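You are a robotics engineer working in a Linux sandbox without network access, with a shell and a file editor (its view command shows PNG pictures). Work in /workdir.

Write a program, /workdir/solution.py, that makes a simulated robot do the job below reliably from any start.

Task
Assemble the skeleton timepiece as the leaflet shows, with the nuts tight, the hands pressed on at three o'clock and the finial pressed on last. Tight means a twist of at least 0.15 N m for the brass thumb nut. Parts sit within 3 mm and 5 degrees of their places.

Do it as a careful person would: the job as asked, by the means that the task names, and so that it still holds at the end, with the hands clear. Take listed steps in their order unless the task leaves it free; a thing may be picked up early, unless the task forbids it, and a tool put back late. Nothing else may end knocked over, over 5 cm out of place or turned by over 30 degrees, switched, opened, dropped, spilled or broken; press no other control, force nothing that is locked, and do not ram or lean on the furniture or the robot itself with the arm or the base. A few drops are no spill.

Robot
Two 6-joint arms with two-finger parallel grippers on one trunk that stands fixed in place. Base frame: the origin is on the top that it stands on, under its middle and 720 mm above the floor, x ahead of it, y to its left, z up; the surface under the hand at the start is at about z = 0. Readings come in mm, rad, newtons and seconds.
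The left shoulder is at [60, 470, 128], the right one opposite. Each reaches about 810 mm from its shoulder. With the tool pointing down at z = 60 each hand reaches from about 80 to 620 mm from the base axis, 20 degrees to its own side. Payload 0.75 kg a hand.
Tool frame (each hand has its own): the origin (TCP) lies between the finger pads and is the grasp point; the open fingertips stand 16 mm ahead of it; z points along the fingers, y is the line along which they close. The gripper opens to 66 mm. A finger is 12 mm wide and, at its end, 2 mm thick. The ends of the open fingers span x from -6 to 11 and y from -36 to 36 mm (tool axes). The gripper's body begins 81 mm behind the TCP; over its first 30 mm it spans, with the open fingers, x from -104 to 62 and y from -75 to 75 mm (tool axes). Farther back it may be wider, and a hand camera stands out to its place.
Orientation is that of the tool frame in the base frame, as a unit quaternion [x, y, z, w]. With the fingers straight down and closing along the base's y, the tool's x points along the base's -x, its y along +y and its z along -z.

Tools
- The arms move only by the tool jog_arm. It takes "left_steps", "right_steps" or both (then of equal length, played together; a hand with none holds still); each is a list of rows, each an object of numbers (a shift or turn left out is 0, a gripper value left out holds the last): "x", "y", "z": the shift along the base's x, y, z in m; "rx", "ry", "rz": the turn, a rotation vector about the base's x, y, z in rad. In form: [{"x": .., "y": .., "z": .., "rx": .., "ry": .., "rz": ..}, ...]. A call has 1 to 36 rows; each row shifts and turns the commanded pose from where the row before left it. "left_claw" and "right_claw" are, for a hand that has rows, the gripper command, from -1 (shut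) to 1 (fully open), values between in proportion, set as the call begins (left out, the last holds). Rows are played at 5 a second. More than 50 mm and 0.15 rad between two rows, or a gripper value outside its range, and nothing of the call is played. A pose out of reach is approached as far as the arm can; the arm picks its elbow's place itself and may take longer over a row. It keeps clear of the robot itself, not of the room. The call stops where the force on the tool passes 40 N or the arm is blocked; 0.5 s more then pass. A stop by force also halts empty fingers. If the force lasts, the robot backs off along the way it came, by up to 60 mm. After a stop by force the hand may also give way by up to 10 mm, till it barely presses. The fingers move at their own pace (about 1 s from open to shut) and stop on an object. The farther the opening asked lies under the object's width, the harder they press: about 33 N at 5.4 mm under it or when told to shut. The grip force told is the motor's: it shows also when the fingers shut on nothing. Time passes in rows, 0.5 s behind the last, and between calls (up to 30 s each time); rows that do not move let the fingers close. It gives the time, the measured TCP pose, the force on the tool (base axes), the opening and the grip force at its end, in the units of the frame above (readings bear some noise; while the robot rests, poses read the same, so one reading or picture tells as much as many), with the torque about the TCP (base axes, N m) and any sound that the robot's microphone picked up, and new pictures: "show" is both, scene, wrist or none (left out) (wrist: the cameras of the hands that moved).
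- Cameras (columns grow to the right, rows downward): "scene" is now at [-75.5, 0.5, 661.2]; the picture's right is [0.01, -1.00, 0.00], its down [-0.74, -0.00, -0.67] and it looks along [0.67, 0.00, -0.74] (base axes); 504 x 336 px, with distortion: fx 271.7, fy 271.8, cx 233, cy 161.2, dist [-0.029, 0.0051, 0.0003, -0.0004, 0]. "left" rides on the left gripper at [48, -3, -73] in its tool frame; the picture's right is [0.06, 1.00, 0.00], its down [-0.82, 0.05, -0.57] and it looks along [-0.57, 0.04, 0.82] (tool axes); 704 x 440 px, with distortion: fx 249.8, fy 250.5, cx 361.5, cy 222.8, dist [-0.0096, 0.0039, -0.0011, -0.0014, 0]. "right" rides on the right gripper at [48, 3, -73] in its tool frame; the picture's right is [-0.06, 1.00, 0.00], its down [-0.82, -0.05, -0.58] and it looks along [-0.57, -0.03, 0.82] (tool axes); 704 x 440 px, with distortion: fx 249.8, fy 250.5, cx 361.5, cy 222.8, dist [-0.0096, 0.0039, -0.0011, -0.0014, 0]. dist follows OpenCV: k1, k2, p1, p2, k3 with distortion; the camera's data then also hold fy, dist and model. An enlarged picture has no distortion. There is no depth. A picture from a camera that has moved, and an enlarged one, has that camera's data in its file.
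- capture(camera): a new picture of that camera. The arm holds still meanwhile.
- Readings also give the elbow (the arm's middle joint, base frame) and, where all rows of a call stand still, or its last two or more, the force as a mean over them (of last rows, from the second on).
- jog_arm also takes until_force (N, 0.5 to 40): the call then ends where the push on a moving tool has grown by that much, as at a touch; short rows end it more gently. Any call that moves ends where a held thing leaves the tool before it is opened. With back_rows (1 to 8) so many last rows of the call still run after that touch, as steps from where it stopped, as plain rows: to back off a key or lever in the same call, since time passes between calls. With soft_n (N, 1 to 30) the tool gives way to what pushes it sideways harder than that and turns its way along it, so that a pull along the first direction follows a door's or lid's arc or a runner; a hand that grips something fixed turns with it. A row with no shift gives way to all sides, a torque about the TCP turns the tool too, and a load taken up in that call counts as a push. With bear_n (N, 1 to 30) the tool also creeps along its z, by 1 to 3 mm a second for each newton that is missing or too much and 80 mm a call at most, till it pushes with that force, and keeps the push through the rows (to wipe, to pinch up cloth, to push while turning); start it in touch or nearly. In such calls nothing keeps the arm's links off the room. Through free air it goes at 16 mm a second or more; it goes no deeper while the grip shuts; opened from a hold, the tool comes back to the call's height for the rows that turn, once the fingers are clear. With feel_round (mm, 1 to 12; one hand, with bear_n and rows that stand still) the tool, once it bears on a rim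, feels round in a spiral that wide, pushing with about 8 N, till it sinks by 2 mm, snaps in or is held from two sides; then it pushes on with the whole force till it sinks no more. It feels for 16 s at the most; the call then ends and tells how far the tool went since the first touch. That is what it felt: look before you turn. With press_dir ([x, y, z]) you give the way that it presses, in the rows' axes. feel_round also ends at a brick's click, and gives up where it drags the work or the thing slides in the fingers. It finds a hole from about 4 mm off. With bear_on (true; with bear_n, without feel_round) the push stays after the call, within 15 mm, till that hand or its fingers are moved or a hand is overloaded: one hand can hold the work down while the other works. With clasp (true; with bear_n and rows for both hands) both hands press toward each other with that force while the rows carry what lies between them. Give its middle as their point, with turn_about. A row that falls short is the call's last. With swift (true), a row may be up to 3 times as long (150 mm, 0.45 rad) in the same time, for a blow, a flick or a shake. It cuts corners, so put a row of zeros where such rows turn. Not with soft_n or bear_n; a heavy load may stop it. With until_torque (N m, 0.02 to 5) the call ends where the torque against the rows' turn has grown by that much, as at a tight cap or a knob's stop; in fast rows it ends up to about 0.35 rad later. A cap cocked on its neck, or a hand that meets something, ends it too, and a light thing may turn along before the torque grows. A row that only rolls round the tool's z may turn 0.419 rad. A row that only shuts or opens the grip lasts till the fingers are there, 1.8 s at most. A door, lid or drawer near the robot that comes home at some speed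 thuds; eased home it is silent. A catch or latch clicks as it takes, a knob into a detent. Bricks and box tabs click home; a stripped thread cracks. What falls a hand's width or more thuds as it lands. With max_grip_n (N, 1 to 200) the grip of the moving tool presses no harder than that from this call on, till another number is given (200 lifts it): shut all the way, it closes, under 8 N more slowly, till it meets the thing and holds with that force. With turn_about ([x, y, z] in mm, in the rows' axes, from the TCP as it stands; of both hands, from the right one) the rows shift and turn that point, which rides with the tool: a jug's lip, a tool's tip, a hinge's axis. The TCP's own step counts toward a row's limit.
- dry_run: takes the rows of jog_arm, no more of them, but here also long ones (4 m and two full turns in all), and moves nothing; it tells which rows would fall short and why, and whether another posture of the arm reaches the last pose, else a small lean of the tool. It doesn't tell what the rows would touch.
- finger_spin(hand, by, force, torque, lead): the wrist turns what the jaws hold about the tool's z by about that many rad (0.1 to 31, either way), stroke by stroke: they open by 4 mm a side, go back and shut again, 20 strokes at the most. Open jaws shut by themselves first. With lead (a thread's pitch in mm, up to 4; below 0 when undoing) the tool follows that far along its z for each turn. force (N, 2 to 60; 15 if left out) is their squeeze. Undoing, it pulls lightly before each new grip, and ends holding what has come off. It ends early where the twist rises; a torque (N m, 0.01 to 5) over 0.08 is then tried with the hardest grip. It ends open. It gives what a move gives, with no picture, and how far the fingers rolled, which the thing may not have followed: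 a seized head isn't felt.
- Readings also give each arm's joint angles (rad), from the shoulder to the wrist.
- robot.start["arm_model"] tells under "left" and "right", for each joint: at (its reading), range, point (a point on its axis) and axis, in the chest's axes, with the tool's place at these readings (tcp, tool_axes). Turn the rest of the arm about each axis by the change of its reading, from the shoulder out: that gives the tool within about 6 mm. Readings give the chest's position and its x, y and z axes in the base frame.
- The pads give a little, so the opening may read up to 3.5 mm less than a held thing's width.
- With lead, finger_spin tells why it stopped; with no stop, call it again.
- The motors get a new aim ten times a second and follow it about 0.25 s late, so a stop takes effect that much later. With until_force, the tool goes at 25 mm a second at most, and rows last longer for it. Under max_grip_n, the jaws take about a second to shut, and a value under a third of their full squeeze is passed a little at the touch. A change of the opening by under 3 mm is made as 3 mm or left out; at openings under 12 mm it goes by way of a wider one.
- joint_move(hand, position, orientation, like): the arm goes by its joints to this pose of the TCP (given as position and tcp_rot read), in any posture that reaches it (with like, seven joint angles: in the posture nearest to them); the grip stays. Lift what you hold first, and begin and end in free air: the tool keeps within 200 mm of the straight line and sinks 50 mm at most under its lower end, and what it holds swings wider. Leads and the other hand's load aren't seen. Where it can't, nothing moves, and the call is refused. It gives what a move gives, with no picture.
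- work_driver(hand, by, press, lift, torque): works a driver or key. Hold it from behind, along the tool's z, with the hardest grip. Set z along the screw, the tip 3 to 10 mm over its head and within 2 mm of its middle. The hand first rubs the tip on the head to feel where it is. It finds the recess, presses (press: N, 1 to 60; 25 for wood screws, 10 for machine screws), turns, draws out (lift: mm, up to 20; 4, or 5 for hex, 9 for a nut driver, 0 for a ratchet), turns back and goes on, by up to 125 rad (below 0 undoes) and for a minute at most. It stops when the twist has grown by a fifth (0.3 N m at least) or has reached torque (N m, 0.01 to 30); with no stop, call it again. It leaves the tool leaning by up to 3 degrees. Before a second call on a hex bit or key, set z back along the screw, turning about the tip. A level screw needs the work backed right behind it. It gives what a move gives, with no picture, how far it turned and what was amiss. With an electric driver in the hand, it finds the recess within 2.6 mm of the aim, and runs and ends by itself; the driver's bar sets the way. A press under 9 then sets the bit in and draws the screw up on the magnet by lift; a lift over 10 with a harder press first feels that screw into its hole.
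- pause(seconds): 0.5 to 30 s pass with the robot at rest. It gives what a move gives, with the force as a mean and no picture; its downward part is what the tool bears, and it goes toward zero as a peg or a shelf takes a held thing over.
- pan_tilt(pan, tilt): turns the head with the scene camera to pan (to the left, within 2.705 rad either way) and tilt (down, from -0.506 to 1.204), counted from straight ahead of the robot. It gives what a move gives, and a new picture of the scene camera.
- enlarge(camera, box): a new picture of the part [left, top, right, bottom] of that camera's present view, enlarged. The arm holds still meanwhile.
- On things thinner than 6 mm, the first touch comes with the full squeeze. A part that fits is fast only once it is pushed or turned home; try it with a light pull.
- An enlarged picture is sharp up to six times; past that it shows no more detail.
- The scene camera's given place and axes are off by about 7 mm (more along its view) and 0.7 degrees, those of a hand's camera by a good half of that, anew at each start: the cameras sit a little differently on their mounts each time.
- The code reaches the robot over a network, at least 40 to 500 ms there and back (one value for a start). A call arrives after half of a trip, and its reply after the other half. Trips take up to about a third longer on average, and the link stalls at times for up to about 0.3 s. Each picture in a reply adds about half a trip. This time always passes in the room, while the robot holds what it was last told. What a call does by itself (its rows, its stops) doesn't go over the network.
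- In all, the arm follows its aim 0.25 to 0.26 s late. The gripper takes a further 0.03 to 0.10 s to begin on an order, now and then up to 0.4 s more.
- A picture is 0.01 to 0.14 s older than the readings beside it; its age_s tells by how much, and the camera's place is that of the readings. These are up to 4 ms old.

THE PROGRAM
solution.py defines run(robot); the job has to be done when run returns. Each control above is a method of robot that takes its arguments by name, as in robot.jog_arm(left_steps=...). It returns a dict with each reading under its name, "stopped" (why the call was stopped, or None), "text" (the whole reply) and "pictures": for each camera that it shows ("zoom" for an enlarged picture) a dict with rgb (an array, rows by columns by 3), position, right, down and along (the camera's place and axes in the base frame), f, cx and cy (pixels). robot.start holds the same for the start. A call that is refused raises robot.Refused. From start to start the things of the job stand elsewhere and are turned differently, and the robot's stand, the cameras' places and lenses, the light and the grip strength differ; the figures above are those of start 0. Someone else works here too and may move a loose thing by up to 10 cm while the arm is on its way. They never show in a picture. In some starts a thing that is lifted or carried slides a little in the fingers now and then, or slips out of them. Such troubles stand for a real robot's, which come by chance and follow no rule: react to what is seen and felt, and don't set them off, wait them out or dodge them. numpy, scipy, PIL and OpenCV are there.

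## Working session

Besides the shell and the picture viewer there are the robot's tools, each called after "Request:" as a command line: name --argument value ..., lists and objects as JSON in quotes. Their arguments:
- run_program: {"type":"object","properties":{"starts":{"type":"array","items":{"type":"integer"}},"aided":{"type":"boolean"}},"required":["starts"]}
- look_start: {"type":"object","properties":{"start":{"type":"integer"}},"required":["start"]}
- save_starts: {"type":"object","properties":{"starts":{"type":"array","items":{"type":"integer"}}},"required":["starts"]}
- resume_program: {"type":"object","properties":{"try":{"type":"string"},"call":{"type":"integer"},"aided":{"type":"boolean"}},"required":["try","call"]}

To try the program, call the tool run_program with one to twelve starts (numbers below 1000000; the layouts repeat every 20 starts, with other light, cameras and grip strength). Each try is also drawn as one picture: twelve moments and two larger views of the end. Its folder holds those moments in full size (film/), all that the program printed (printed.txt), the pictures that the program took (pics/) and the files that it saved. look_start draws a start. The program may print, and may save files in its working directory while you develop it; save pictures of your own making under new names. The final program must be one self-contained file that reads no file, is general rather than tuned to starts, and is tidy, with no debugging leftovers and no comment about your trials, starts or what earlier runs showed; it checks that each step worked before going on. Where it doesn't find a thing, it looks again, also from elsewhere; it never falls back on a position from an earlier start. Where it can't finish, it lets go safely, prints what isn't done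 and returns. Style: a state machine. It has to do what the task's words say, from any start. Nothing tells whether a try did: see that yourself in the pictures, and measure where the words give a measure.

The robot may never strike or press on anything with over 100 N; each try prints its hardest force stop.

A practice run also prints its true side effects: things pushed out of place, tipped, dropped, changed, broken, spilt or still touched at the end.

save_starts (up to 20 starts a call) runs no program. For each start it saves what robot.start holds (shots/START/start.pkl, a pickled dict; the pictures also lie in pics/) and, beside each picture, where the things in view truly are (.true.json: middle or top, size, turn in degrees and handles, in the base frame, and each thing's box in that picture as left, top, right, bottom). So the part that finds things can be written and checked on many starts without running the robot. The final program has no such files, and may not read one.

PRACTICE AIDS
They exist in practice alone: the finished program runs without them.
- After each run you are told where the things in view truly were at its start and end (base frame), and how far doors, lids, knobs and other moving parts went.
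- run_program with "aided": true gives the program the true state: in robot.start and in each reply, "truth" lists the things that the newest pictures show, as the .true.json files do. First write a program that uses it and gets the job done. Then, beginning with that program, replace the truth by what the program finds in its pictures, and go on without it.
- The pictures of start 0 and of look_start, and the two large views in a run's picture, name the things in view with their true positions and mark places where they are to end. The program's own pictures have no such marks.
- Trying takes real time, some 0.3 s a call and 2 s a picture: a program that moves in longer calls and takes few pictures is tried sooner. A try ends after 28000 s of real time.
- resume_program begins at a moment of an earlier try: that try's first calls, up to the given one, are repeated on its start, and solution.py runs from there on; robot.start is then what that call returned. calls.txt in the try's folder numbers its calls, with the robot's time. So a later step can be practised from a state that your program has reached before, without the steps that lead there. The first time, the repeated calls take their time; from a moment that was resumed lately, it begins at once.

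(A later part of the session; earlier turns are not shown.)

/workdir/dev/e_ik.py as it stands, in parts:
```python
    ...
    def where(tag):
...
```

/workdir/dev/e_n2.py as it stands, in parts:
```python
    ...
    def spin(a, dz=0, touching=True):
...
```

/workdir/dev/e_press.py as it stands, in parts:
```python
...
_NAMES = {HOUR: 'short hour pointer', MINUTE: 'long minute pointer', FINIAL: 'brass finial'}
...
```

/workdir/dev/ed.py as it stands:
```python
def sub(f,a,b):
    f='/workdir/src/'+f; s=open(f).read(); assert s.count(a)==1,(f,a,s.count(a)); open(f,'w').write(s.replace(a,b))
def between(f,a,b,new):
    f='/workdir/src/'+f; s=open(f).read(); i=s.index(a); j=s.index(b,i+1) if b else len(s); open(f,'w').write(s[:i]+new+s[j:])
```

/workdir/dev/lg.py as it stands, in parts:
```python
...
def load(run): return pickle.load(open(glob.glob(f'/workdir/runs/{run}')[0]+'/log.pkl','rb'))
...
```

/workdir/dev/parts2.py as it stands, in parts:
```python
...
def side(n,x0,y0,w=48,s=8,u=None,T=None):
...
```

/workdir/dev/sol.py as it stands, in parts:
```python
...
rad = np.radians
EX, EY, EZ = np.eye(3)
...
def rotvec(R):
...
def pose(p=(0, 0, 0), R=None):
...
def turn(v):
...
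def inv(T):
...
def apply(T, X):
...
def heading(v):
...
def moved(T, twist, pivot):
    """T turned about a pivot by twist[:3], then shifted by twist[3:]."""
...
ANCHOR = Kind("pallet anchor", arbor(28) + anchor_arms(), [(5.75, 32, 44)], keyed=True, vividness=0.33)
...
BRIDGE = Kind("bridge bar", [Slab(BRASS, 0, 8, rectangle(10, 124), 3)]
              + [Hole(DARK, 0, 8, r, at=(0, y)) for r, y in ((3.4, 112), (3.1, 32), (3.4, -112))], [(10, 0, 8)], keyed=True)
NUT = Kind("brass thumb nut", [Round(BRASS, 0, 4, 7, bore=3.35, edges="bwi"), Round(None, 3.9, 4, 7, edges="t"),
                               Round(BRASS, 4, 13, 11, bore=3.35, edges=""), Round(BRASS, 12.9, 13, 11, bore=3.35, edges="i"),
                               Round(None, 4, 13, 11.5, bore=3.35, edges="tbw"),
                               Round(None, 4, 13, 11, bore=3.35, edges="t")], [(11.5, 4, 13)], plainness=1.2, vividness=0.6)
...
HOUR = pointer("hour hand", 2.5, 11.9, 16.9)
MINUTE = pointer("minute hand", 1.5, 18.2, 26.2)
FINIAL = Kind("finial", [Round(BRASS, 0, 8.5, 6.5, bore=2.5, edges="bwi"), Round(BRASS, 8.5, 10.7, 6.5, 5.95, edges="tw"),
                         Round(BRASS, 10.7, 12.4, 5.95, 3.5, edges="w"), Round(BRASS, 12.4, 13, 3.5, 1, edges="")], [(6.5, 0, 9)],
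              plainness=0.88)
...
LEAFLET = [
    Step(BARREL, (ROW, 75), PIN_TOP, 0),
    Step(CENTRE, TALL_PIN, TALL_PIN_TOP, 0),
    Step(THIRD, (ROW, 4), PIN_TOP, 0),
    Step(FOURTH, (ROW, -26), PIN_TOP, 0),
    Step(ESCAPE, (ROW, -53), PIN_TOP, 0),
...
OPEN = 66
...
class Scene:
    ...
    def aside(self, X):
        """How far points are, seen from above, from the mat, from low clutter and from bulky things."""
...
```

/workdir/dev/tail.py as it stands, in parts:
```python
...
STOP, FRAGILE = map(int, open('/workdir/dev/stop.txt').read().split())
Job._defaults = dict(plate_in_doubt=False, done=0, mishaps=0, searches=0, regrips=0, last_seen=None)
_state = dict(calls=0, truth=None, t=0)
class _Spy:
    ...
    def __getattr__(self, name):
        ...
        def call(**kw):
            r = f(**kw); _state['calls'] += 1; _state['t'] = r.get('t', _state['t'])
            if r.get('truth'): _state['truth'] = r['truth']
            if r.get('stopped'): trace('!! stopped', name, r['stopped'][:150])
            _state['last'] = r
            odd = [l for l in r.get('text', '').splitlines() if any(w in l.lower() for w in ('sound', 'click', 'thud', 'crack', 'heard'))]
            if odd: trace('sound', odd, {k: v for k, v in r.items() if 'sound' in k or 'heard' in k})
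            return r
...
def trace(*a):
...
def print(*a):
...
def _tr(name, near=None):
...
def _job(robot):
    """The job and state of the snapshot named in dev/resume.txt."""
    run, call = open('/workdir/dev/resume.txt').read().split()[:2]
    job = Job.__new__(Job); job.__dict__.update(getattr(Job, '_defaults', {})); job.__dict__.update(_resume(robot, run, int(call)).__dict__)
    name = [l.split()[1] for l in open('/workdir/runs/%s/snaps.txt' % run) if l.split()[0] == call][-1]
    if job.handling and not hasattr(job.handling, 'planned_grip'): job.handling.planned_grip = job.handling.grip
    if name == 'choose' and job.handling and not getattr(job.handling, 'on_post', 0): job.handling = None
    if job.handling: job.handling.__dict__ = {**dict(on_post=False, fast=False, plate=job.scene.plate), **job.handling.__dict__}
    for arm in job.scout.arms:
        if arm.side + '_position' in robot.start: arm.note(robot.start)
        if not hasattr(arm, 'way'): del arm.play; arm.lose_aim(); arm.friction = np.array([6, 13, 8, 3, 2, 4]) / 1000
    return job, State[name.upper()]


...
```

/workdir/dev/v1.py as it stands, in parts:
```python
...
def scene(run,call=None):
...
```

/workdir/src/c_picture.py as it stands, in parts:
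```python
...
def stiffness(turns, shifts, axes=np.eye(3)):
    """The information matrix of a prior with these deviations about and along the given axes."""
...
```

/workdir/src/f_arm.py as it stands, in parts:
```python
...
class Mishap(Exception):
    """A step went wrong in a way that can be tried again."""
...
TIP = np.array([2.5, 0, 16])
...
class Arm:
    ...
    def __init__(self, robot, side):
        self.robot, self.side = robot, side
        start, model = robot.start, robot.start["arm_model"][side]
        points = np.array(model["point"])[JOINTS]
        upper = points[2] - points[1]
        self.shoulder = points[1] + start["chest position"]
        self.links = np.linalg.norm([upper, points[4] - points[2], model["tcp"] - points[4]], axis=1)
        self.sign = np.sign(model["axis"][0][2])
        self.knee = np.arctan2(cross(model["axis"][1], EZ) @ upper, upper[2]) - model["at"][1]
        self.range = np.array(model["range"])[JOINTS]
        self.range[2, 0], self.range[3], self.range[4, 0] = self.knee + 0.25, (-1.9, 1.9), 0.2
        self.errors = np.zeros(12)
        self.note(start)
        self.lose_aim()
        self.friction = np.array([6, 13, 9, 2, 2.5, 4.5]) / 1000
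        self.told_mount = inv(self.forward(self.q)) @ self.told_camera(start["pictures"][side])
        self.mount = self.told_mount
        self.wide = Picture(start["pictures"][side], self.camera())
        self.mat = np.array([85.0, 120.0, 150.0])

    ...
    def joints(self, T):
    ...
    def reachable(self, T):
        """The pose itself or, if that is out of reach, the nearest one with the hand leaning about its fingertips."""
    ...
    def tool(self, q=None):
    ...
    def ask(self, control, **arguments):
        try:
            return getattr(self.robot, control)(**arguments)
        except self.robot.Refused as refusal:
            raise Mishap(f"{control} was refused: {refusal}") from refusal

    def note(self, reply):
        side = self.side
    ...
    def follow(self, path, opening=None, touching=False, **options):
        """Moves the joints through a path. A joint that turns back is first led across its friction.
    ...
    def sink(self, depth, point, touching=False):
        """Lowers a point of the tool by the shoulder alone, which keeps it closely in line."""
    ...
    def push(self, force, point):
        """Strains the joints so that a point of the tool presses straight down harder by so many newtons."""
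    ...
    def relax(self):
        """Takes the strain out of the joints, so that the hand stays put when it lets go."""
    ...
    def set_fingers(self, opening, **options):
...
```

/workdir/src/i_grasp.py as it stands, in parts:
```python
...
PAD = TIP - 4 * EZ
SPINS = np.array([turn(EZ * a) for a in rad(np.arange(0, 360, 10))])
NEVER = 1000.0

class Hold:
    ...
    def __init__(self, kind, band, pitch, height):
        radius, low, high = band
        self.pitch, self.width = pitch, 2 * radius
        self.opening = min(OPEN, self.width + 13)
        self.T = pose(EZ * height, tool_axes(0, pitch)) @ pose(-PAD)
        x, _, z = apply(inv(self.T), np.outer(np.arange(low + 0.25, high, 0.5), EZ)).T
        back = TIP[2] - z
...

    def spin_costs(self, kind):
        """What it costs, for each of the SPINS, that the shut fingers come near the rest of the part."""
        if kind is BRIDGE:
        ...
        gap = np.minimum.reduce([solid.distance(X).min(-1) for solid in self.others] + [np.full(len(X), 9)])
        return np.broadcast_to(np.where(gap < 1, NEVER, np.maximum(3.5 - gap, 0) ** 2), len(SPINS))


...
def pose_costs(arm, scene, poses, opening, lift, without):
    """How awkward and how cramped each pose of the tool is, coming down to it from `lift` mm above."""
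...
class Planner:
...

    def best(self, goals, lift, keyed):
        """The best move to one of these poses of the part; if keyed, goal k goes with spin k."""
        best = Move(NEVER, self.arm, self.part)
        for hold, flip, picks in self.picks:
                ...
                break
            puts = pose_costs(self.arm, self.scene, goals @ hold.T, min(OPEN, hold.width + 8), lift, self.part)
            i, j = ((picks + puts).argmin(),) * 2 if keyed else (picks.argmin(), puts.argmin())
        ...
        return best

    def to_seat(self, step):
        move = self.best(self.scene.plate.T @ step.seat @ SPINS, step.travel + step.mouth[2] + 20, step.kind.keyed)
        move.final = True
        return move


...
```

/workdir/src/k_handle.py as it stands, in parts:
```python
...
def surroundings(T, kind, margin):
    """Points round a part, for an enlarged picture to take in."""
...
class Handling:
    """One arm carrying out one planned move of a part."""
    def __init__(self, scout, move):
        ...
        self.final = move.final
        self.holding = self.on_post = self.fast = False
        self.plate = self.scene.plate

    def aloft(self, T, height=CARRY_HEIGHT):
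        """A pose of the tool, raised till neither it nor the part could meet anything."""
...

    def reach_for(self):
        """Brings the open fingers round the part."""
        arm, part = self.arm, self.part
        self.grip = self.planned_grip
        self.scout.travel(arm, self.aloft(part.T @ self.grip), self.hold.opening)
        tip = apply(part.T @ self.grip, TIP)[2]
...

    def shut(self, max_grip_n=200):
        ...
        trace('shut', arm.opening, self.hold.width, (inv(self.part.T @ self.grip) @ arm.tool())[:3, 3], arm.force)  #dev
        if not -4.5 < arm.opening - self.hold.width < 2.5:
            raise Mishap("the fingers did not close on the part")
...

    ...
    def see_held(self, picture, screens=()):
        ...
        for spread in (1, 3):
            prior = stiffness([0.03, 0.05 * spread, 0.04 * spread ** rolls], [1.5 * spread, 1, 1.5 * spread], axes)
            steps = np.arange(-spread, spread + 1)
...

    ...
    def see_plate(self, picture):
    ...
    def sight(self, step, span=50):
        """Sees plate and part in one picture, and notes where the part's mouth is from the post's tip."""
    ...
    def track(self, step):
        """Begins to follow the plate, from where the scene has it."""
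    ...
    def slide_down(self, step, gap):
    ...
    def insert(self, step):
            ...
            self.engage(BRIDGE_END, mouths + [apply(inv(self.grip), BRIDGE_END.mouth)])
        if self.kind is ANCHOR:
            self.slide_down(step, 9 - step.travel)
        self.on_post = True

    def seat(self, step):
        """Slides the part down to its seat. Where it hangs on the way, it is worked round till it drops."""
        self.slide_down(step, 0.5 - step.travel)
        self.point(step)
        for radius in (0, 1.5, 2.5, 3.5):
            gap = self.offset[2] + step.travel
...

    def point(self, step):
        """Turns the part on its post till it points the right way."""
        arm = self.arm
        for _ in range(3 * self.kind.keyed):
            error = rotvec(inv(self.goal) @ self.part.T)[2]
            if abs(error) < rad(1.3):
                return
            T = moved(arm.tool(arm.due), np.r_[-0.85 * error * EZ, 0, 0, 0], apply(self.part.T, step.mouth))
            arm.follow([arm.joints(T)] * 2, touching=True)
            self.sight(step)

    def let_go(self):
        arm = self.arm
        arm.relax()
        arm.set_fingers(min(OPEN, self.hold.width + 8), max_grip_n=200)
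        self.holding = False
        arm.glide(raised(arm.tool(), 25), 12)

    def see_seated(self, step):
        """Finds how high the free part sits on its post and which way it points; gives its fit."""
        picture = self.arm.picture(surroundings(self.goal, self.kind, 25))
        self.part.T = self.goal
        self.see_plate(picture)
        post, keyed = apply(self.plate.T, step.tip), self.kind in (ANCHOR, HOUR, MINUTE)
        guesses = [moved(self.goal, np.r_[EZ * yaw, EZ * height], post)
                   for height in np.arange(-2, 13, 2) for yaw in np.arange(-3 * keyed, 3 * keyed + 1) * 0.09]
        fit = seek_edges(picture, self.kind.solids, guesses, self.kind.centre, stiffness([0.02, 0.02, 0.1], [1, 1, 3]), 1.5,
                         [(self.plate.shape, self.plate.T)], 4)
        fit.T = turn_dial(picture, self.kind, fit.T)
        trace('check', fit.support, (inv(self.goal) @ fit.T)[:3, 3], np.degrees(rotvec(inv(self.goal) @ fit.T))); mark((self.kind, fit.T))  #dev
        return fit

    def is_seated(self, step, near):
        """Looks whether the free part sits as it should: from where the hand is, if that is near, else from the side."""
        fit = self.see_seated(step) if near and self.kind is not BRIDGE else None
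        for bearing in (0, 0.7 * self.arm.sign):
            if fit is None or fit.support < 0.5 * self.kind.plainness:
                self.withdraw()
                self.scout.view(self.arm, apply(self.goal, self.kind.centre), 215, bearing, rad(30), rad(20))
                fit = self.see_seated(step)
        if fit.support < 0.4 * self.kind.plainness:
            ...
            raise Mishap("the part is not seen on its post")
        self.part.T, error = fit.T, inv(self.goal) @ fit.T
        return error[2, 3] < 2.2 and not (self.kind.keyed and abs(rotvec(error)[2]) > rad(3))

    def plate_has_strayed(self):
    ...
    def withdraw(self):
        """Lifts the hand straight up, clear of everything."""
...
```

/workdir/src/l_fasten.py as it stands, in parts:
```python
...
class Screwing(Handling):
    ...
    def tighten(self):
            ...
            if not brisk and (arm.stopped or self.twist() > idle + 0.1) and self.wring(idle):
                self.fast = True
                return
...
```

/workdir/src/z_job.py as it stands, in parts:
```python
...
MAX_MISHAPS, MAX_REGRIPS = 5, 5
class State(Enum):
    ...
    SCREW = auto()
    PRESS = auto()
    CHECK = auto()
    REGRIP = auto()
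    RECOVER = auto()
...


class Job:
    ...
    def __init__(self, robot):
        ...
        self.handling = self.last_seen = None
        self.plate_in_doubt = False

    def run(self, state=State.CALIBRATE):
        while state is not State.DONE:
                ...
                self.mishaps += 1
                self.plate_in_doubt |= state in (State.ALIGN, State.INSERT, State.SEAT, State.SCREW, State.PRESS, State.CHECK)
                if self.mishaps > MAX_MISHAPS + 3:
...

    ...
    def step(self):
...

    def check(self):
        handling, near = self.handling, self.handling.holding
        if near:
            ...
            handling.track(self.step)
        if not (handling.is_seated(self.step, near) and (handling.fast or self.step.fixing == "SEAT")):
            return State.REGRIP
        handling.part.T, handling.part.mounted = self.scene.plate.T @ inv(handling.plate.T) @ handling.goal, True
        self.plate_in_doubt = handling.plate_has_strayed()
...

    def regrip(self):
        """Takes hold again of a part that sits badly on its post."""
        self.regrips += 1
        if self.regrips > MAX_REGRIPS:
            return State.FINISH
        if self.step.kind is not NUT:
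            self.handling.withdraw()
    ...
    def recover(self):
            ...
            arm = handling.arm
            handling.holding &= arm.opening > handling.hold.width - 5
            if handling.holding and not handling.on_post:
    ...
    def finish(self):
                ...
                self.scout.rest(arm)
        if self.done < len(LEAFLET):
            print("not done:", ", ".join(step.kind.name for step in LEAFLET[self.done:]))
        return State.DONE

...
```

View /workdir/view/m.png

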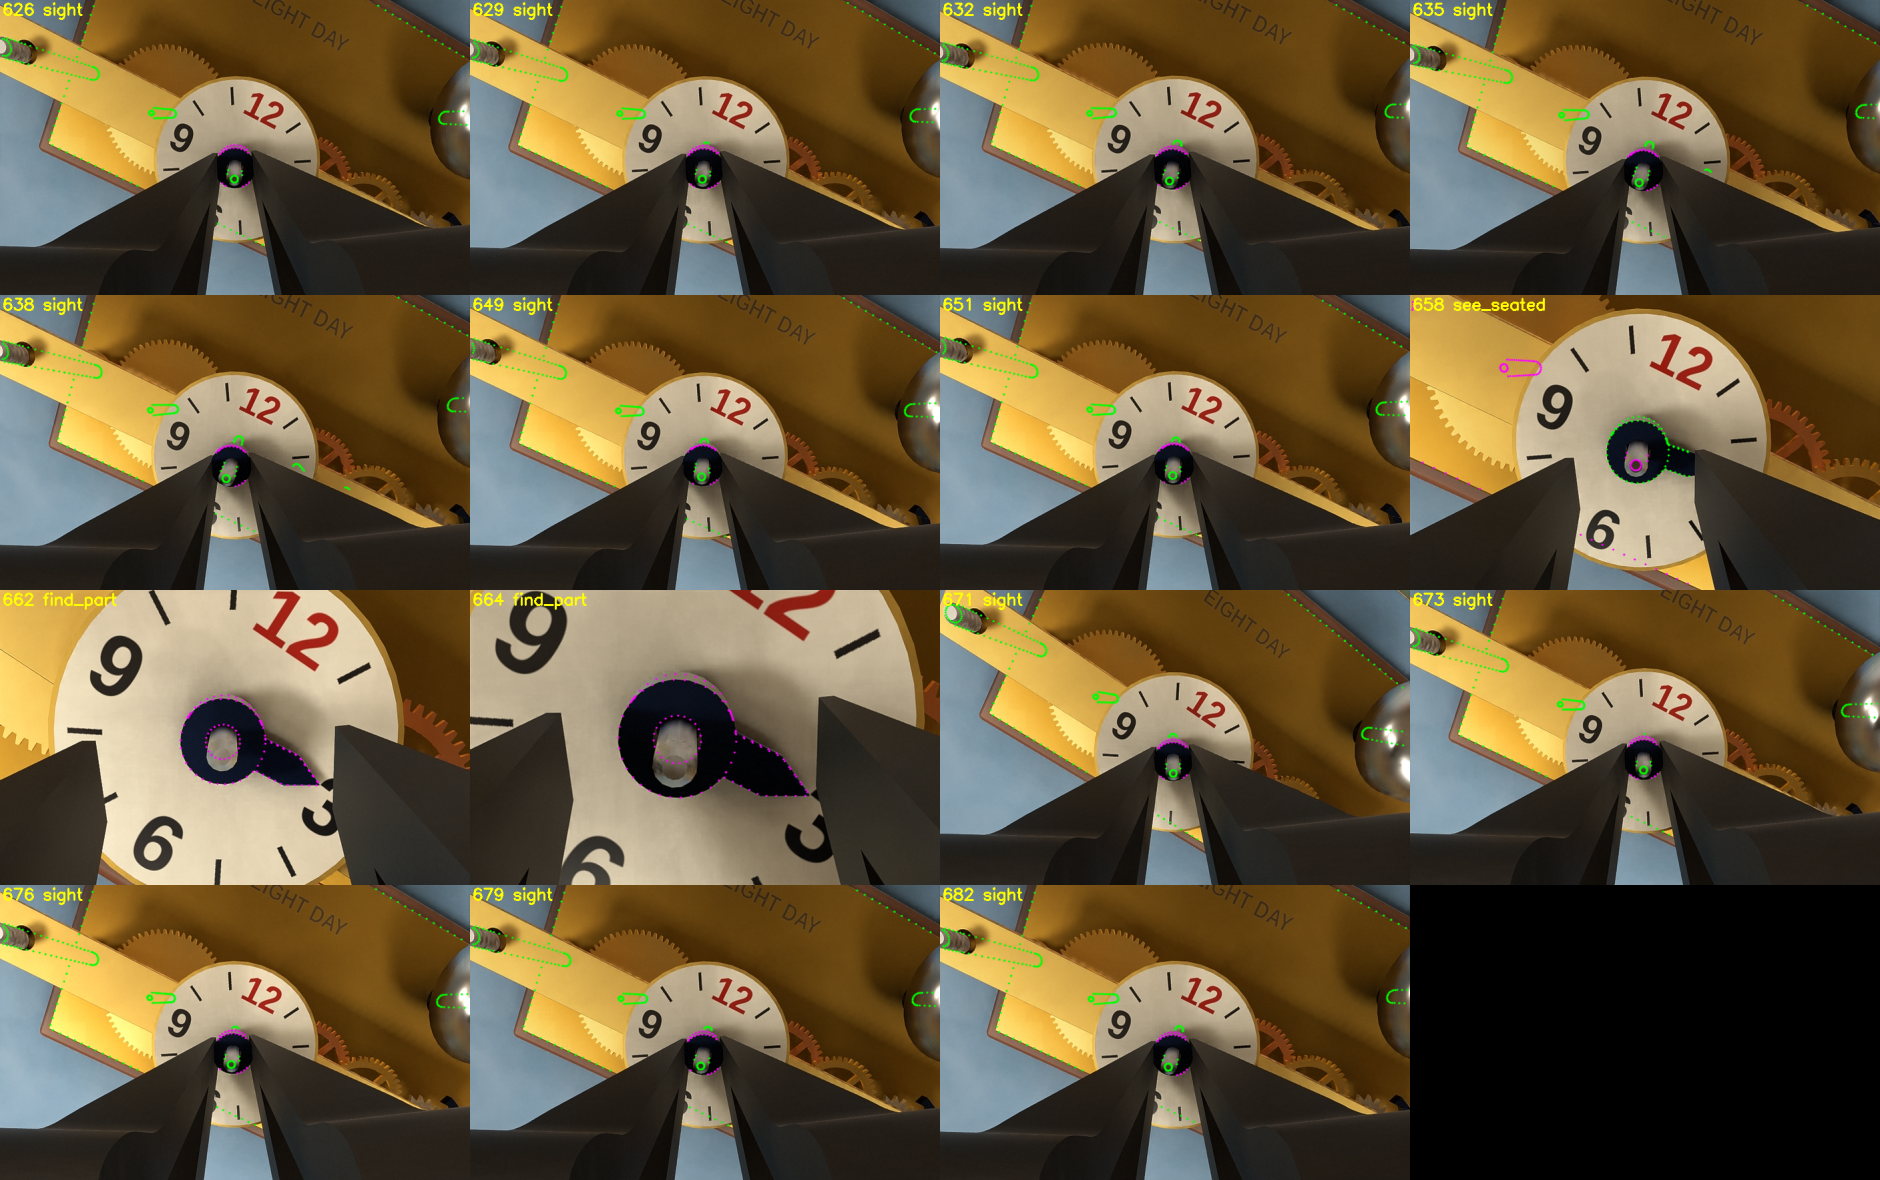

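```bash
cd /workdir/dev
python - <<'EOF'
from ed import *
sub('f_arm.py','''        try:
            return getattr(self.robot, control)(**arguments)
        except self.robot.Refused as refusal:
            raise Mishap(f"{control} was refused: {refusal}") from refusal
''','''        try:
            reply = getattr(self.robot, control)(**arguments)
        except self.robot.Refused as refusal:
            raise Mishap(f"{control} was refused: {refusal}") from refusal
        self.snaps += "snap" in (reply.get("heard") or "")
        return reply
''')
sub('f_arm.py','''        self.errors = np.zeros(12)
''','''        self.errors, self.snaps = np.zeros(12), 0
''')
sub('tail.py','''        if not hasattr(arm, 'way')''','''        arm.snaps = getattr(arm, 'snaps', 0)
        if not hasattr(arm, 'way')''')
sub('i_grasp.py','''    def best(self, goals, lift, keyed):
        """The best move to one of these poses of the part; if keyed, goal k goes with spin k."""
''','''    def best(self, goals, lift, keyed, extra=0):
        """The best move to one of these poses of the part, each with an extra cost; if keyed, goal k goes with spin k."""
''')
sub('i_grasp.py','''            puts = pose_costs(self.arm''','''            puts = extra + pose_costs(self.arm''')
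sub('i_grasp.py','''        move = self.best(self.scene.plate.T @ step.seat @ SPINS, step.travel + step.mouth[2] + 20, step.kind.keyed)
''','''        """A clock hand is held with its pointer toward the camera, where the fingers don't hide it."""
        facing = -SPINS[:, 0, 0]
        unseen = np.where(facing > 0.6, 16 * (1 - facing), NEVER) * (step.kind in (HOUR, MINUTE))
        move = self.best(self.scene.plate.T @ step.seat @ SPINS, step.travel + step.mouth[2] + 20, step.kind.keyed, unseen)
''')
sub('k_handle.py','''    def reach_for(self):
        """Brings the open fingers round the part."""
        arm, part = self.arm, self.part
        self.grip = self.planned_grip
''','''    def reach_for(self, grip=None):
        """Brings the open fingers round the part, as planned or for another grip."""
        arm, part = self.arm, self.part
        self.grip = self.planned_grip if grip is None else grip
''')
sub('k_handle.py','''        if self.kind is ANCHOR:
            self.slide_down(step, 9 - step.travel)
        self.on_post = True
''','''        self.on_post, self.snaps = True, self.arm.snaps
''')
sub('k_handle.py','''        self.slide_down(step, 0.5 - step.travel)
        self.point(step)
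        for radius''','''        if self.kind.keyed and self.kind is not BRIDGE and self.offset[2] + step.travel > 8:
            self.slide_down(step, 7 - step.travel)
            self.point(step)
        self.slide_down(step, (1.5 if step.fixing == "PRESS" else 0.5) - step.travel)
        self.point(step)
        for radius''')
between('k_handle.py','    def point(self, step):','    def let_go','''    def point(self, step):
        """Turns the held part on its post till it points the right way."""
        arm = self.arm
        for _ in range(4 * (self.kind.keyed and self.kind is not BRIDGE)):
            error = rotvec(inv(self.goal) @ (self.see_seated(step).T if step.fixing == "PRESS" else self.part.T))[2]
            if abs(error) < rad(1.2) or arm.snaps > self.snaps:
                return
            T = moved(arm.tool(arm.due), np.r_[-0.85 * error * EZ, 0, 0, 0], apply(self.goal, step.mouth))
            arm.follow([arm.joints(arm.reachable(T))] * 2, touching=True)
            self.sight(step)

    def bear_down(self, step, point, most):
        """Presses a little harder each time, till the part snaps home or the fingers slide."""
        arm = self.arm
        top = apply(arm.tool(), point)[2]
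        for force in range(0, most, 3):
            if arm.snaps > self.snaps or apply(arm.tool(), point)[2] < top - 5:
                break
            arm.push(3, point)
            trace('  push', force + 3, 'sunk', top - apply(arm.tool(), point)[2], 'force', arm.force, _tr(_NAMES[self.kind.name]))  #dev
            if self.holding and arm.snaps == self.snaps:
                self.point(step)
        self.fast = arm.snaps > self.snaps

    def press(self, step):
        self.seat(step)
        self.bear_down(step, apply(inv(self.grip), step.mouth), 24)

    def tamp(self, step):
        """Presses on top of the free part with the fingertips, which straddle the pin if that stands out."""
        arm, corner = self.arm, TIP + EX * np.clip(20 * self.hold.pitch, -4, 4)
        self.withdraw()
        self.reach_for(pose(EZ * (self.kind.height + 3), self.planned_grip[:3, :3]) @ pose(-corner))
        arm.set_fingers(0 if self.kind is FINIAL else 4.8)
        arm.sink(apply(inv(self.part.T) @ arm.tool(), corner)[2] - self.kind.height + 1, corner)
        self.bear_down(step, corner, 27)
        arm.relax()
        arm.sink(-8, corner)
        arm.set_fingers(self.hold.opening)

''')
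sub('k_handle.py','''        """Finds how high the free part sits on its post and which way it points; gives its fit."""
        picture = self.arm.picture(surroundings(self.goal, self.kind, 25))
        self.part.T = self.goal
        self.see_plate(picture)
''','''        """Finds how high the part sits on its post and which way it points; gives its fit."""
        picture = self.arm.picture(surroundings(self.goal, self.kind, 25))
        self.part.T = self.part.T if self.holding else self.goal
        self.see_plate(picture)
''')
sub('k_handle.py',"np.degrees(rotvec(inv(self.goal) @ fit.T))); mark","np.degrees(rotvec(inv(self.goal) @ fit.T)), _tr(_NAMES.get(self.kind.name, self.kind.name), self.goal[:3, 3])); mark")
sub('k_handle.py','''        self.part.T, error = fit.T, inv(self.goal) @ fit.T
        return error[2, 3] < 2.2 and not (self.kind.keyed and abs(rotvec(error)[2]) > rad(3))
''','''        self.part.T, error = fit.T, inv(self.goal) @ fit.T
        return error[2, 3], abs(rotvec(error)[2]) * self.kind.keyed
''')
sub('k_handle.py','''    def is_seated(self, step, near):
        """Looks whether the free part sits as it should: from where the hand is, if that is near, else from the side."""
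''','''    def inspect(self, step, near):
        """How far the free part is above its seat and how far it points aside.

        It is seen from where the hand is, if that is near, else from the side.
        """
''')
sub('k_handle.py','''        self.plate = self.scene.plate

''','''        self.plate, self.snaps = self.scene.plate, self.arm.snaps

''')
sub('z_job.py','''    PRESS = auto()
''','''    PRESS = auto()
    TAMP = auto()
''')
sub('z_job.py','''State.SCREW, State.PRESS, State.CHECK)''','''State.SCREW, State.PRESS, State.TAMP, State.CHECK)''')
sub('z_job.py','''    def check(self):
''','''    def tamp(self):
        self.handling.tamp(self.step)
        return State.CHECK

    def check(self):
''')
sub('z_job.py','''        if not (handling.is_seated(self.step, near) and (handling.fast or self.step.fixing == "SEAT")):
            return State.REGRIP
''','''        gap, askew = handling.inspect(self.step, near)
        if self.step.fixing == "PRESS" and handling.arm.snaps > handling.snaps:
            if askew > rad(5):
                self.faults.append(f"the {self.step.kind.name} points {np.degrees(askew):.0f} degrees off")
        elif gap > 2.2 or askew > rad(3) or not (handling.fast or self.step.fixing == "SEAT"):
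            self.regrips += 1
            if self.regrips > MAX_REGRIPS:
                return State.FINISH
            return State.TAMP if self.step.fixing == "PRESS" and gap < 5 and askew < rad(2.5) else State.REGRIP
''')
sub('z_job.py','''        self.regrips += 1
        if self.regrips > MAX_REGRIPS:
            return State.FINISH
        if self.step.kind is not NUT:''','''        if self.step.kind is not NUT:''')
sub('z_job.py','''        self.plate_in_doubt = False

    def run''','''        self.plate_in_doubt, self.faults = False, []

    def run''')
sub('z_job.py','''        if self.done < len(LEAFLET):
            print("not done:", ", ".join(step.kind.name for step in LEAFLET[self.done:]))
''','''        if self.faults or self.done < len(LEAFLET):
            print("not done:", ", ".join(self.faults + [step.kind.name for step in LEAFLET[self.done:]]))
''') 
s=open('tail.py').read()
s=s.replace("Job._defaults = dict(","_NAMES = {'hour hand': 'short hour pointer', 'minute hand': 'long minute pointer', 'finial': 'brass finial'}\nJob._defaults = dict(faults=[], ").replace("dict(on_post=False, fast=False,","dict(on_post=False, fast=False, snaps=0,")
open('tail.py','w').write(s)
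EOF
grep -n "snaps" tail.py | head -4
```

```text
117:        open('snaps.txt', 'a').write('%d %s %s\n' % (_state['calls'], name, getattr(self, 'done', '')))
126:    """The job and state of the snapshot named in dev/resume.txt."""
129:    name = [l.split()[1] for l in open('/workdir/runs/%s/snaps.txt' % run) if l.split()[0] == call][-1]Traceback (most recent call last):
  File "<stdin>", line 16, in <module>
  File "/workdir/dev/ed.py", line 2, in sub
    f='/workdir/src/'+f; s=open(f).read(); assert s.count(a)==1,(f,a,s.count(a)); open(f,'w').write(s.replace(a,b))
                           ~~~~^^^
FileNotFoundError: [Errno 2] No such file or directory: '/workdir/src/tail.py'
```

```bash
cd /workdir/dev && python - <<'EOF'
from ed import *
sub('f_arm.py','''        self.snaps += "snap" in''','''        self.snapped |= "snap" in''')
sub('f_arm.py','''self.errors, self.snaps = np.zeros(12), 0''','''self.errors, self.snapped = np.zeros(12), False''')
sub('i_grasp.py','''    def best(self, goals, lift, keyed):
        """The best move to one of these poses of the part; if keyed, goal k goes with spin k."""
''','''    def best(self, goals, lift, keyed, extra=0):
        """The best move to one of these poses of the part, each with an extra cost; if keyed, goal k goes with spin k."""
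''')
sub('i_grasp.py','''            puts = pose_costs(self.arm''','''            puts = extra + pose_costs(self.arm''')
sub('i_grasp.py','''        move = self.best(self.scene.plate.T @ step.seat @ SPINS, step.travel + step.mouth[2] + 20, step.kind.keyed)
''','''        """A clock hand is held with its pointer toward the camera, where the fingers don't hide it."""
        facing = -SPINS[:, 0, 0]
        unseen = np.where(facing > 0.6, 16 * (1 - facing), NEVER) * (step.kind in (HOUR, MINUTE))
        move = self.best(self.scene.plate.T @ step.seat @ SPINS, step.travel + step.mouth[2] + 20, step.kind.keyed, unseen)
''')
sub('k_handle.py','''    def reach_for(self):
        """Brings the open fingers round the part."""
        arm, part = self.arm, self.part
        self.grip = self.planned_grip
''','''    def reach_for(self, grip=None):
        """Brings the open fingers round the part, as planned or for another grip."""
        arm, part = self.arm, self.part
        self.grip = self.planned_grip if grip is None else grip
''')
sub('k_handle.py','''        if self.kind is ANCHOR:
            self.slide_down(step, 9 - step.travel)
''','')
sub('k_handle.py','''        self.slide_down(step, 0.5 - step.travel)
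        self.point(step)
        for radius''','''        if self.kind.keyed and self.kind is not BRIDGE and self.offset[2] + step.travel > 9:
            self.slide_down(step, 8 - step.travel)
            self.point(step)
        self.slide_down(step, (1.5 if step.fixing == "PRESS" else 0.5) - step.travel)
        self.point(step)
        for radius''')
between('k_handle.py','    def point(self, step):','    def let_go','''    def point(self, step):
        """Turns the held part on its post till it points the right way."""
        arm = self.arm
        for _ in range(4 * (self.kind.keyed and self.kind is not BRIDGE)):
            error = rotvec(inv(self.goal) @ (self.see_seated(step).T if step.fixing == "PRESS" else self.part.T))[2]
            if abs(error) < rad(1.2) or arm.snapped:
                return
            T = moved(arm.tool(arm.due), np.r_[-0.85 * error * EZ, 0, 0, 0], apply(self.goal, step.mouth))
            arm.follow([arm.joints(arm.reachable(T))] * 2, touching=True)
            self.sight(step)

    def bear_down(self, step, point, most):
        """Presses a little harder each time, till the part snaps home or the fingers slide."""
        arm = self.arm
        top = apply(arm.tool(), point)[2]
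        for force in range(0, most, 3):
            if arm.snapped or apply(arm.tool(), point)[2] < top - 5:
                return
            arm.push(3, point)
            trace('  push', force + 3, 'sunk', top - apply(arm.tool(), point)[2], 'force', arm.force, _tr(_NAMES[self.kind.name]))  #dev
            if self.holding and not arm.snapped:
                self.point(step)

    def press(self, step):
        self.seat(step)
        self.bear_down(step, apply(inv(self.grip), step.mouth), 24)

    def tamp(self, step):
        """Presses on top of the free part with the fingertips, which straddle the pin if that stands out."""
        arm, corner = self.arm, TIP + EX * np.clip(20 * self.hold.pitch, -4, 4)
        self.withdraw()
        self.reach_for(pose(EZ * (self.kind.height + 3), self.planned_grip[:3, :3]) @ pose(-corner))
        arm.set_fingers(0 if self.kind is FINIAL else 4.8)
        arm.sink(apply(inv(self.part.T) @ arm.tool(), corner)[2] - self.kind.height + 1, corner)
        self.bear_down(step, corner, 27)
        arm.relax()
        arm.sink(-8, corner)
        arm.set_fingers(self.hold.opening)

''')
sub('k_handle.py','''        """Finds how high the free part sits on its post and which way it points; gives its fit."""
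        picture = self.arm.picture(surroundings(self.goal, self.kind, 25))
        self.part.T = self.goal
        self.see_plate(picture)
''','''        """Finds how high the part sits on its post and which way it points; gives its fit."""
        picture = self.arm.picture(surroundings(self.goal, self.kind, 25))
        self.part.T = self.part.T if self.holding else self.goal
        self.see_plate(picture)
''')
sub('k_handle.py',"np.degrees(rotvec(inv(self.goal) @ fit.T))); mark","np.degrees(rotvec(inv(self.goal) @ fit.T)), _tr(_NAMES.get(self.kind.name, self.kind.name), self.goal[:3, 3])); mark")
sub('k_handle.py','''        return error[2, 3] < 2.2 and not (self.kind.keyed and abs(rotvec(error)[2]) > rad(3))
''','''        return error[2, 3], abs(rotvec(error)[2]) * self.kind.keyed
''')
sub('k_handle.py','''    def is_seated(self, step, near):
        """Looks whether the free part sits as it should: from where the hand is, if that is near, else from the side."""
''','''    def inspect(self, step, near):
        """How far the free part is above its seat, and how far it points aside.

        It is seen from where the hand is, if that is near, else from the side.
        """
''')
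sub('k_handle.py','self.holding = self.on_post = self.fast = False','self.holding = self.on_post = self.tight = self.arm.snapped = False')
sub('l_fasten.py','self.fast = True','self.tight = True')
sub('z_job.py','''    PRESS = auto()
''','''    PRESS = auto()
    TAMP = auto()
''')
sub('z_job.py','''State.SCREW, State.PRESS, State.CHECK)''','''State.SCREW, State.PRESS, State.TAMP, State.CHECK)''')
between('z_job.py','    def check(self):','        handling.part.T, handling.part.mounted','''    def tamp(self):
        self.handling.tamp(self.step)
        return State.CHECK

    def check(self):
        """Lets go and looks. A part that is not as it should be is worked on again, unless it is fast."""
        handling, near, name = self.handling, self.handling.holding, self.step.kind.name
        if near:
            handling.let_go()
        else:
            handling.track(self.step)
        gap, askew = handling.inspect(self.step, near)
        fixed = {"SEAT": True, "SCREW": handling.tight, "PRESS": handling.arm.snapped}[self.step.fixing]
        if self.step.fixing == "PRESS" and fixed:
            self.faults += [f"the {name} points aside"] * bool(askew > rad(5))
        elif gap > 2.2 or askew > rad(3) or not fixed:
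            self.regrips += 1
            if self.regrips <= MAX_REGRIPS:
                return State.TAMP if self.step.fixing == "PRESS" and gap < 5 and askew < rad(2.5) else State.REGRIP
            if gap > 3:
                return State.FINISH
            self.faults.append(f"the {name} may be loose or point aside")
''')
sub('z_job.py','''        self.regrips += 1
        if self.regrips > MAX_REGRIPS:
            return State.FINISH
        if self.step.kind is not NUT:''','''        if self.step.kind is not NUT:''')
sub('z_job.py','''        self.plate_in_doubt = False

    def run''','''        self.plate_in_doubt, self.faults = False, []

    def run''')
sub('z_job.py','''        if self.done < len(LEAFLET):
            print("not done:", ", ".join(step.kind.name for step in LEAFLET[self.done:]))
''','''        if self.faults or self.done < len(LEAFLET):
            print("not done:", ", ".join(self.faults + [step.kind.name for step in LEAFLET[self.done:]]))
''') 
s=open('tail.py').read()
s=s.replace("Job._defaults = dict(","_NAMES = {'hour hand': 'short hour pointer', 'minute hand': 'long minute pointer', 'finial': 'brass finial'}\nJob._defaults = dict(faults=[], ").replace("dict(on_post=False, fast=False,","dict(on_post=False, tight=False,")
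s=s.replace("        if not hasattr(arm, 'way')","        arm.snapped = getattr(arm, 'snapped', False)\n        if not hasattr(arm, 'way')").replace("'click', 'thud'","'click', 'snap', 'thud'")
open('tail.py','w').write(s)
EOF
cat > e_press.py <<'EOF'

LEAFLET[:] = LEAFLET[:11] + LEAFLET[14:] + [LEAFLET[13]]
_p = Handling.press


def _press(self, step):
    if self.kind is HOUR: return _p(self, step)
    self.seat(step)


Handling.press = _press
EOF
python build.py dev && python t19.py 2>&1 | grep -v "nut\|clock"; python build.py dev e_press.py
```

```text
024_start3 ['bras', 'bras', 'bras', 'hour', 'fini', 'minu', 'cloc']
   hour hand [ 369. -213.    9.] 0 cost 3.7 ('right', False, 0, np.float64(6.3), 'cam dir', 10) 8.2s
   finial [ 489. -321.   12.] 0 cost 4.3 ('right', True, 20, np.float64(5.7), 'cam dir', -170) 1.2s
024_start6 ['bras', 'bras', 'bras', 'fini', 'minu', 'cloc']
  missing hour hand
   finial [ 475. -323.   10.] 0 cost 5.6 ('right', True, 20, np.float64(5.7), 'cam dir', -160) 1.2s
024_start7 ['bras', 'bras', 'bras', 'hour', 'fini', 'cloc', 'minu']
   hour hand [ 504. -180.    5.] 0 cost 9.9 ('right', False, -20, np.float64(9.0), 'cam dir', -70) 3.5s
   finial [ 514. -332.   10.] 0 cost 5.6 ('right', True, 20, np.float64(5.7), 'cam dir', 180) 1.4s
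024_start13 ['bras', 'bras', 'bras', 'hour', 'fini', 'minu', 'cloc']
   hour hand [ 423. -169.    7.] 0 cost 11.2 ('right', True, 30, np.float64(9.0), 'cam dir', 0) 1.0s
   finial [ 449. -320.   10.] 0 cost 5.1 ('right', True, 20, np.float64(5.7), 'cam dir', -160) 1.4s
```

Request:
resume_program --try "024_start3" --call 489 --aided true

```text
start 3: the program ran to its end; ended at 669 s after 34 calls; force stops 0; side effects: ck dial is still touched; picture: runs/033_start3/film.png
truly, at the start (base frame, mm): mainspring barrel middle [521.0, 343.0, 32.0], turned 81.0 degrees; center wheel middle [361.0, 331.0, 32.0], turned -102.0 degrees; third wheel middle [440.0, 265.0, 32.0], turned -180.0 degrees; fourth wheel middle [468.0, 183.0, 32.0], turned 139.0 degrees; escape wheel middle [234.0, 163.0, 32.0], turned -163.0 degrees; pallet anchor middle [346.0, 191.0, 32.0], turned 37.0 degrees; brass pillar middle [306.0, 335.0, 33.0], turned -90.0 degrees; brass pillar middle [211.0, 112.0, 33.0], turned 12.0 degrees; bridge bar middle [281.0, 0.0, 24.0], turned -90.0 degrees; clock face middle [412.0, -378.0, 18.0], turned 155.0 degrees; bell stem middle [448.0, -209.0, 35.0], turned 77.0 degrees; steel bell middle [481.0, -270.0, 20.0], turned -90.0 degrees; brass thumb nut middle [326.0, -190.0, 17.0], turned -90.0 degrees; brass thumb nut middle [326.0, -260.0, 17.0], turned -90.0 degrees; brass thumb nut middle [316.0, -330.0, 17.0], turned -90.0 degrees; short hour pointer middle [366.0, -209.0, 15.0], turned 63.0 degrees
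truly, at the end (base frame, mm): mainspring barrel middle [396.0, 74.0, 58.0], turned 11.0 degrees; center wheel middle [396.0, 37.0, 58.0], turned -118.0 degrees; third wheel middle [396.0, 3.0, 58.0], turned -24.0 degrees; fourth wheel middle [396.0, -27.0, 58.0], turned 100.0 degrees; escape wheel middle [396.0, -53.0, 58.0], turned 0.0 degrees; pallet anchor middle [396.0, -73.0, 58.0], turned -90.0 degrees; brass pillar middle [396.0, -106.0, 59.0], turned -76.0 degrees; bridge bar middle [396.0, 7.0, 85.0], turned -90.0 degrees; clock face middle [413.0, -380.0, 18.0], turned 146.0 degrees; bell stem middle [456.0, -50.0, 61.0], turned 71.0 degrees; steel bell middle [456.0, -51.0, 78.0], turned -52.0 degrees; brass thumb nut middle [326.0, -260.0, 17.0], turned -90.0 degrees; brass thumb nut middle [316.0, -330.0, 17.0], turned -90.0 degrees; long minute pointer middle [501.0, -404.0, 5.0], turned 143.0 degrees; brass finial middle [486.0, -321.0, 17.0], turned 110.0 degrees; timepiece leaflet middle [640.0, -285.0, 133.0], turned -90.0 degrees
#523 step 12, pick: the fingers did not close on the part
#523 calls 523 pictures 11 robot time 669.1 wall 108 cpu 8
```

```bash
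cd /workdir && cut -c1-200 runs/033_start3/trace.txt; cd dev && python v2.py 033_start3 510 690 3 600
```

```text
#492 held 0.89 pad [1.4 -0.1 -0.3] turn [-0. -0.3 -0. ] opening 19.60
#492 plate 0.77 92 [0.6 -1.4 -1.2] [-0.2 -0. -0.3]
#492 offset [-5.1 -4.4 25.2] tilt [-0.5 -0.4 -0.5] [-3.4 4.4 -3.3]
#494 offset [0.8 -0.5 5.9] tilt [0.2 0.5 -0.3] [0.5 -1.3 0.5]
#496 offset [0.1 0.5 5.7] tilt [0.8 0.9 -0.2] [8. -8.7 -3.4]
#498 offset [-0. 0.1 -5.1] tilt [1.8 1.7 -0.1] [-6.7 9.4 -4.5]
#500 offset [0. -1.8 6.2] tilt [0.2 0.4 0.2] [12. -13.6 -3. ]
#502 offset [0.1 -0.2 7.3] tilt [0.7 -0.2 -0.1] [6. -8.4 -4.6]
#504 offset [-1.3 0.1 -8. ] tilt [1.6 0.9 -0.1] [-8.6 10.4 -4.3]
#506 offset [-0.3 0.2 -43.5] tilt [-0.1 -0.1 0.2] [11. -13.6 -2.7]
#512 plate 0.86 494 [0.9 0.5 -0.4] [-0.2 -0.1 -0.5]
#512 check 0.89 [-1.2 0.9 1.2] [0.3 1.6 0.3] [([396.0, 7.0, 85.0], -90.0, 0)]
#513 == clock face right final cost 2.58 pitch 20 h 7.33
#517 find 0.93 [412.9 -378.1 12.2] [-0.3 -1.5 -0.4] 12.03
#519 find 0.90 [413. -378.1 12.4] [0.1 -0.1 0.1] 12.07
#523 shut 50.80 56 [-0.6 0.6 -0.7] [3.8 2.5 0.7]
#523 !! step 12, pick: the fingers did not close on the part
#523 !! calls 523 pictures 11 robot time 669.10 wall 108 cpu 8
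```

View /workdir/view/m.png

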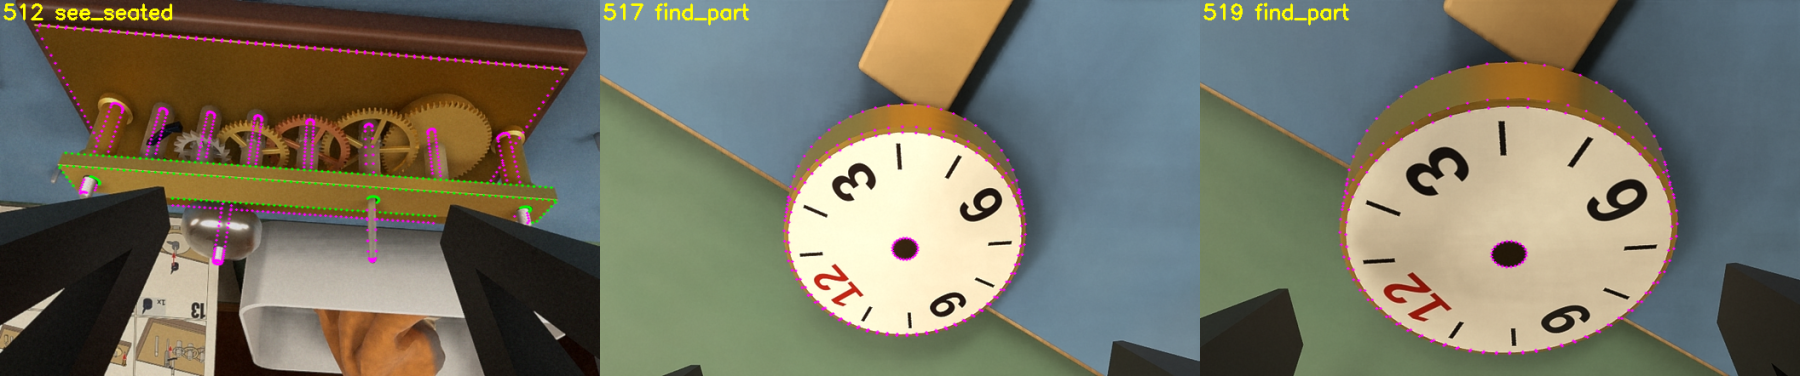

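```bash
cd /workdir/dev && cat > t21.py <<'EOF'
from lg import *
NM={'hour hand':'short hour pointer','clock face':'clock face','pallet anchor':'pallet anchor'}
for run in ['031_start3','032_start3','024_start3','024_start6','024_start7','024_start13']:
    out={}
    for e in load(run):
        if e['tag'] in('sight','lift'):
            for n,T in e.get('marks',[]):
                if n in NM:
                    tr=[t['yaw'] for t in e['truth'] if t['name']==NM[n]]
                    a=np.degrees(heading(e['tool'][:3,1]))
                    out.setdefault(n,[]).append('%d: %.1f/%s w%.1f'%(e['call'],(a-np.degrees(heading(T[:3,0])))%45,'%.0f'%((a-tr[0])%45) if tr else '-',e['opening']))
    for n,v in out.items(): print(run,n,v[:2],v[len(v)//2],v[-1])
EOF
python t21.py
```

```text
031_start3 clock face ['674: 15.6/17 w51.8', '677: 14.9/17 w51.8'] 683: 14.9/18 w51.4 691: 14.9/20 w51.1
032_start3 clock face ['534: 13.4/23 w50.8', '537: 23.1/23 w50.8'] 545: 23.1/23 w50.8 554: 23.1/23 w50.8
032_start3 hour hand ['568: 30.3/20 w10.5', '571: 30.4/19 w10.5'] 626: 29.9/23 w10.5 682: 29.7/22 w10.5
024_start3 pallet anchor ['307: 12.5/26 w9.8', '309: 13.2/26 w9.8'] 321: 19.2/24 w9.8 335: 23.4/23 w9.8
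024_start6 pallet anchor ['301: 1.1/1 w10.4', '303: 1.2/1 w10.4'] 307: 1.3/1 w10.4 313: 1.6/1 w10.4
024_start7 pallet anchor ['311: 8.4/21 w10.0', '313: 8.8/22 w10.0'] 335: 15.0/23 w9.8 359: 19.5/23 w9.8
024_start13 pallet anchor ['331: 12.8/13 w10.0', '333: 12.8/13 w10.0'] 337: 12.9/14 w10.0 343: 16.0/23 w9.9
```

```bash
cd /workdir/dev && python - <<'EOF'
from ed import *
sub('i_grasp.py','''SPINS = np.array([turn(EZ * a) for a in rad(np.arange(0, 360, 10))])
''','''SPINS = np.array([turn(EZ * a) for a in rad(np.arange(0, 360, 11.25))])
# Round parts lie in the fingers like octagons: they stay as they are only at every fourth spin.
UNSTEADINESS = np.tile([12, 7, 0, 7], 8)
''')
sub('i_grasp.py','''        self.opening = min(OPEN, self.width + 13)
''','''        self.opening, self.least = min(OPEN, self.width + 13), 0.92 * self.width - 3.5
''')
sub('i_grasp.py','''        """What it costs, for each of the SPINS, that the shut fingers come near the rest of the part."""''','''        """What it costs, for each of the SPINS, that the shut fingers come near the rest of the part or may turn it."""''')
sub('i_grasp.py','''        return np.broadcast_to(np.where(gap < 1, NEVER, np.maximum(3.5 - gap, 0) ** 2), len(SPINS))
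''','''        return np.where(gap < 1, NEVER, np.maximum(3.5 - gap, 0) ** 2) + UNSTEADINESS * kind.keyed
''')
sub('k_handle.py','''if not -4.5 < arm.opening - self.hold.width < 2.5:''','''if not self.hold.least < arm.opening < self.hold.width + 2.5:''')
sub('z_job.py','''arm.opening > handling.hold.width - 5''','''arm.opening > handling.hold.least''')
sub('k_handle.py','''            prior = stiffness([0.03, 0.05 * spread, 0.04 * spread ** rolls]''','''            prior = stiffness([0.03, 0.05 * spread, 0.04 * spread ** rolls]''')
EOF
sed -i "s/if job.handling: job.handling.__dict__ = /if job.handling: job.handling.hold.least = 0.92 * job.handling.hold.width - 3.5; job.handling.__dict__ = /" tail.py
python build.py dev && python t19.py 2>&1 | grep -v "thumb"; python build.py dev e_press.py
```

```text
024_start3 ['bras', 'bras', 'bras', 'hour', 'fini', 'minu', 'cloc']
   clock face [ 413. -377.   13.] 12 cost 2.7 ('right', True, 20, np.float64(7.3), 'cam dir', -113) 1.3s
   hour hand [ 369. -213.    9.] 0 cost 4.9 ('right', False, 0, np.float64(9.0), 'cam dir', 22) 6.6s
   minute hand [ 510. -396.    0.] 0 cost 31.8 ('right', False, -30, np.float64(9.0), 'cam dir', 158) 4.5s
   finial [ 489. -321.   12.] 0 cost 4.3 ('right', True, 20, np.float64(5.7), 'cam dir', -169) 1.1s
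024_start6 ['bras', 'bras', 'bras', 'fini', 'minu', 'cloc']
   clock face [ 409. -375.   12.] 11 cost 2.8 ('right', True, 20, np.float64(7.3), 'cam dir', -113) 1.4s
  missing hour hand
   minute hand [ 513. -400.   -4.] 0 cost 44.9 ('right', False, -30, np.float64(9.0), 'cam dir', 124) 3.5s
   finial [ 475. -323.   10.] 0 cost 5.6 ('right', True, 20, np.float64(5.7), 'cam dir', -158) 1.0s
024_start7 ['bras', 'bras', 'bras', 'hour', 'fini', 'cloc', 'minu']
   clock face [ 393. -239.   10.] 7 cost 4.0 ('right', True, 20, np.float64(9.7), 'cam dir', -113) 1.4s
   hour hand [ 504. -180.    5.] 0 cost 10.3 ('right', False, -20, np.float64(9.0), 'cam dir', -68) 6.0s
   minute hand [ 428. -224.    4.] 0 cost 14.1 ('right', True, -20, np.float64(9.0), 'cam dir', 22) 1.8s
   finial [ 514. -332.   10.] 0 cost 5.5 ('right', True, 20, np.float64(5.7), 'cam dir', 180) 1.9s
024_start13 ['bras', 'bras', 'bras', 'hour', 'fini', 'minu', 'cloc']
   clock face [ 421. -395.    6.] 21 cost 11.7 ('right', True, 30, np.float64(12.0), 'cam dir', -158) 1.3s
   hour hand [ 423. -169.    7.] 0 cost 19.0 ('right', True, 30, np.float64(9.0), 'cam dir', 11) 4.0s
   minute hand [ 479. -274.    7.] 0 cost 9.3 ('right', True, -20, np.float64(9.0), 'cam dir', 22) 1.0s
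   finial [ 449. -320.   10.] 0 cost 5.1 ('right', True, 20, np.float64(5.7), 'cam dir', -158) 1.2s
```

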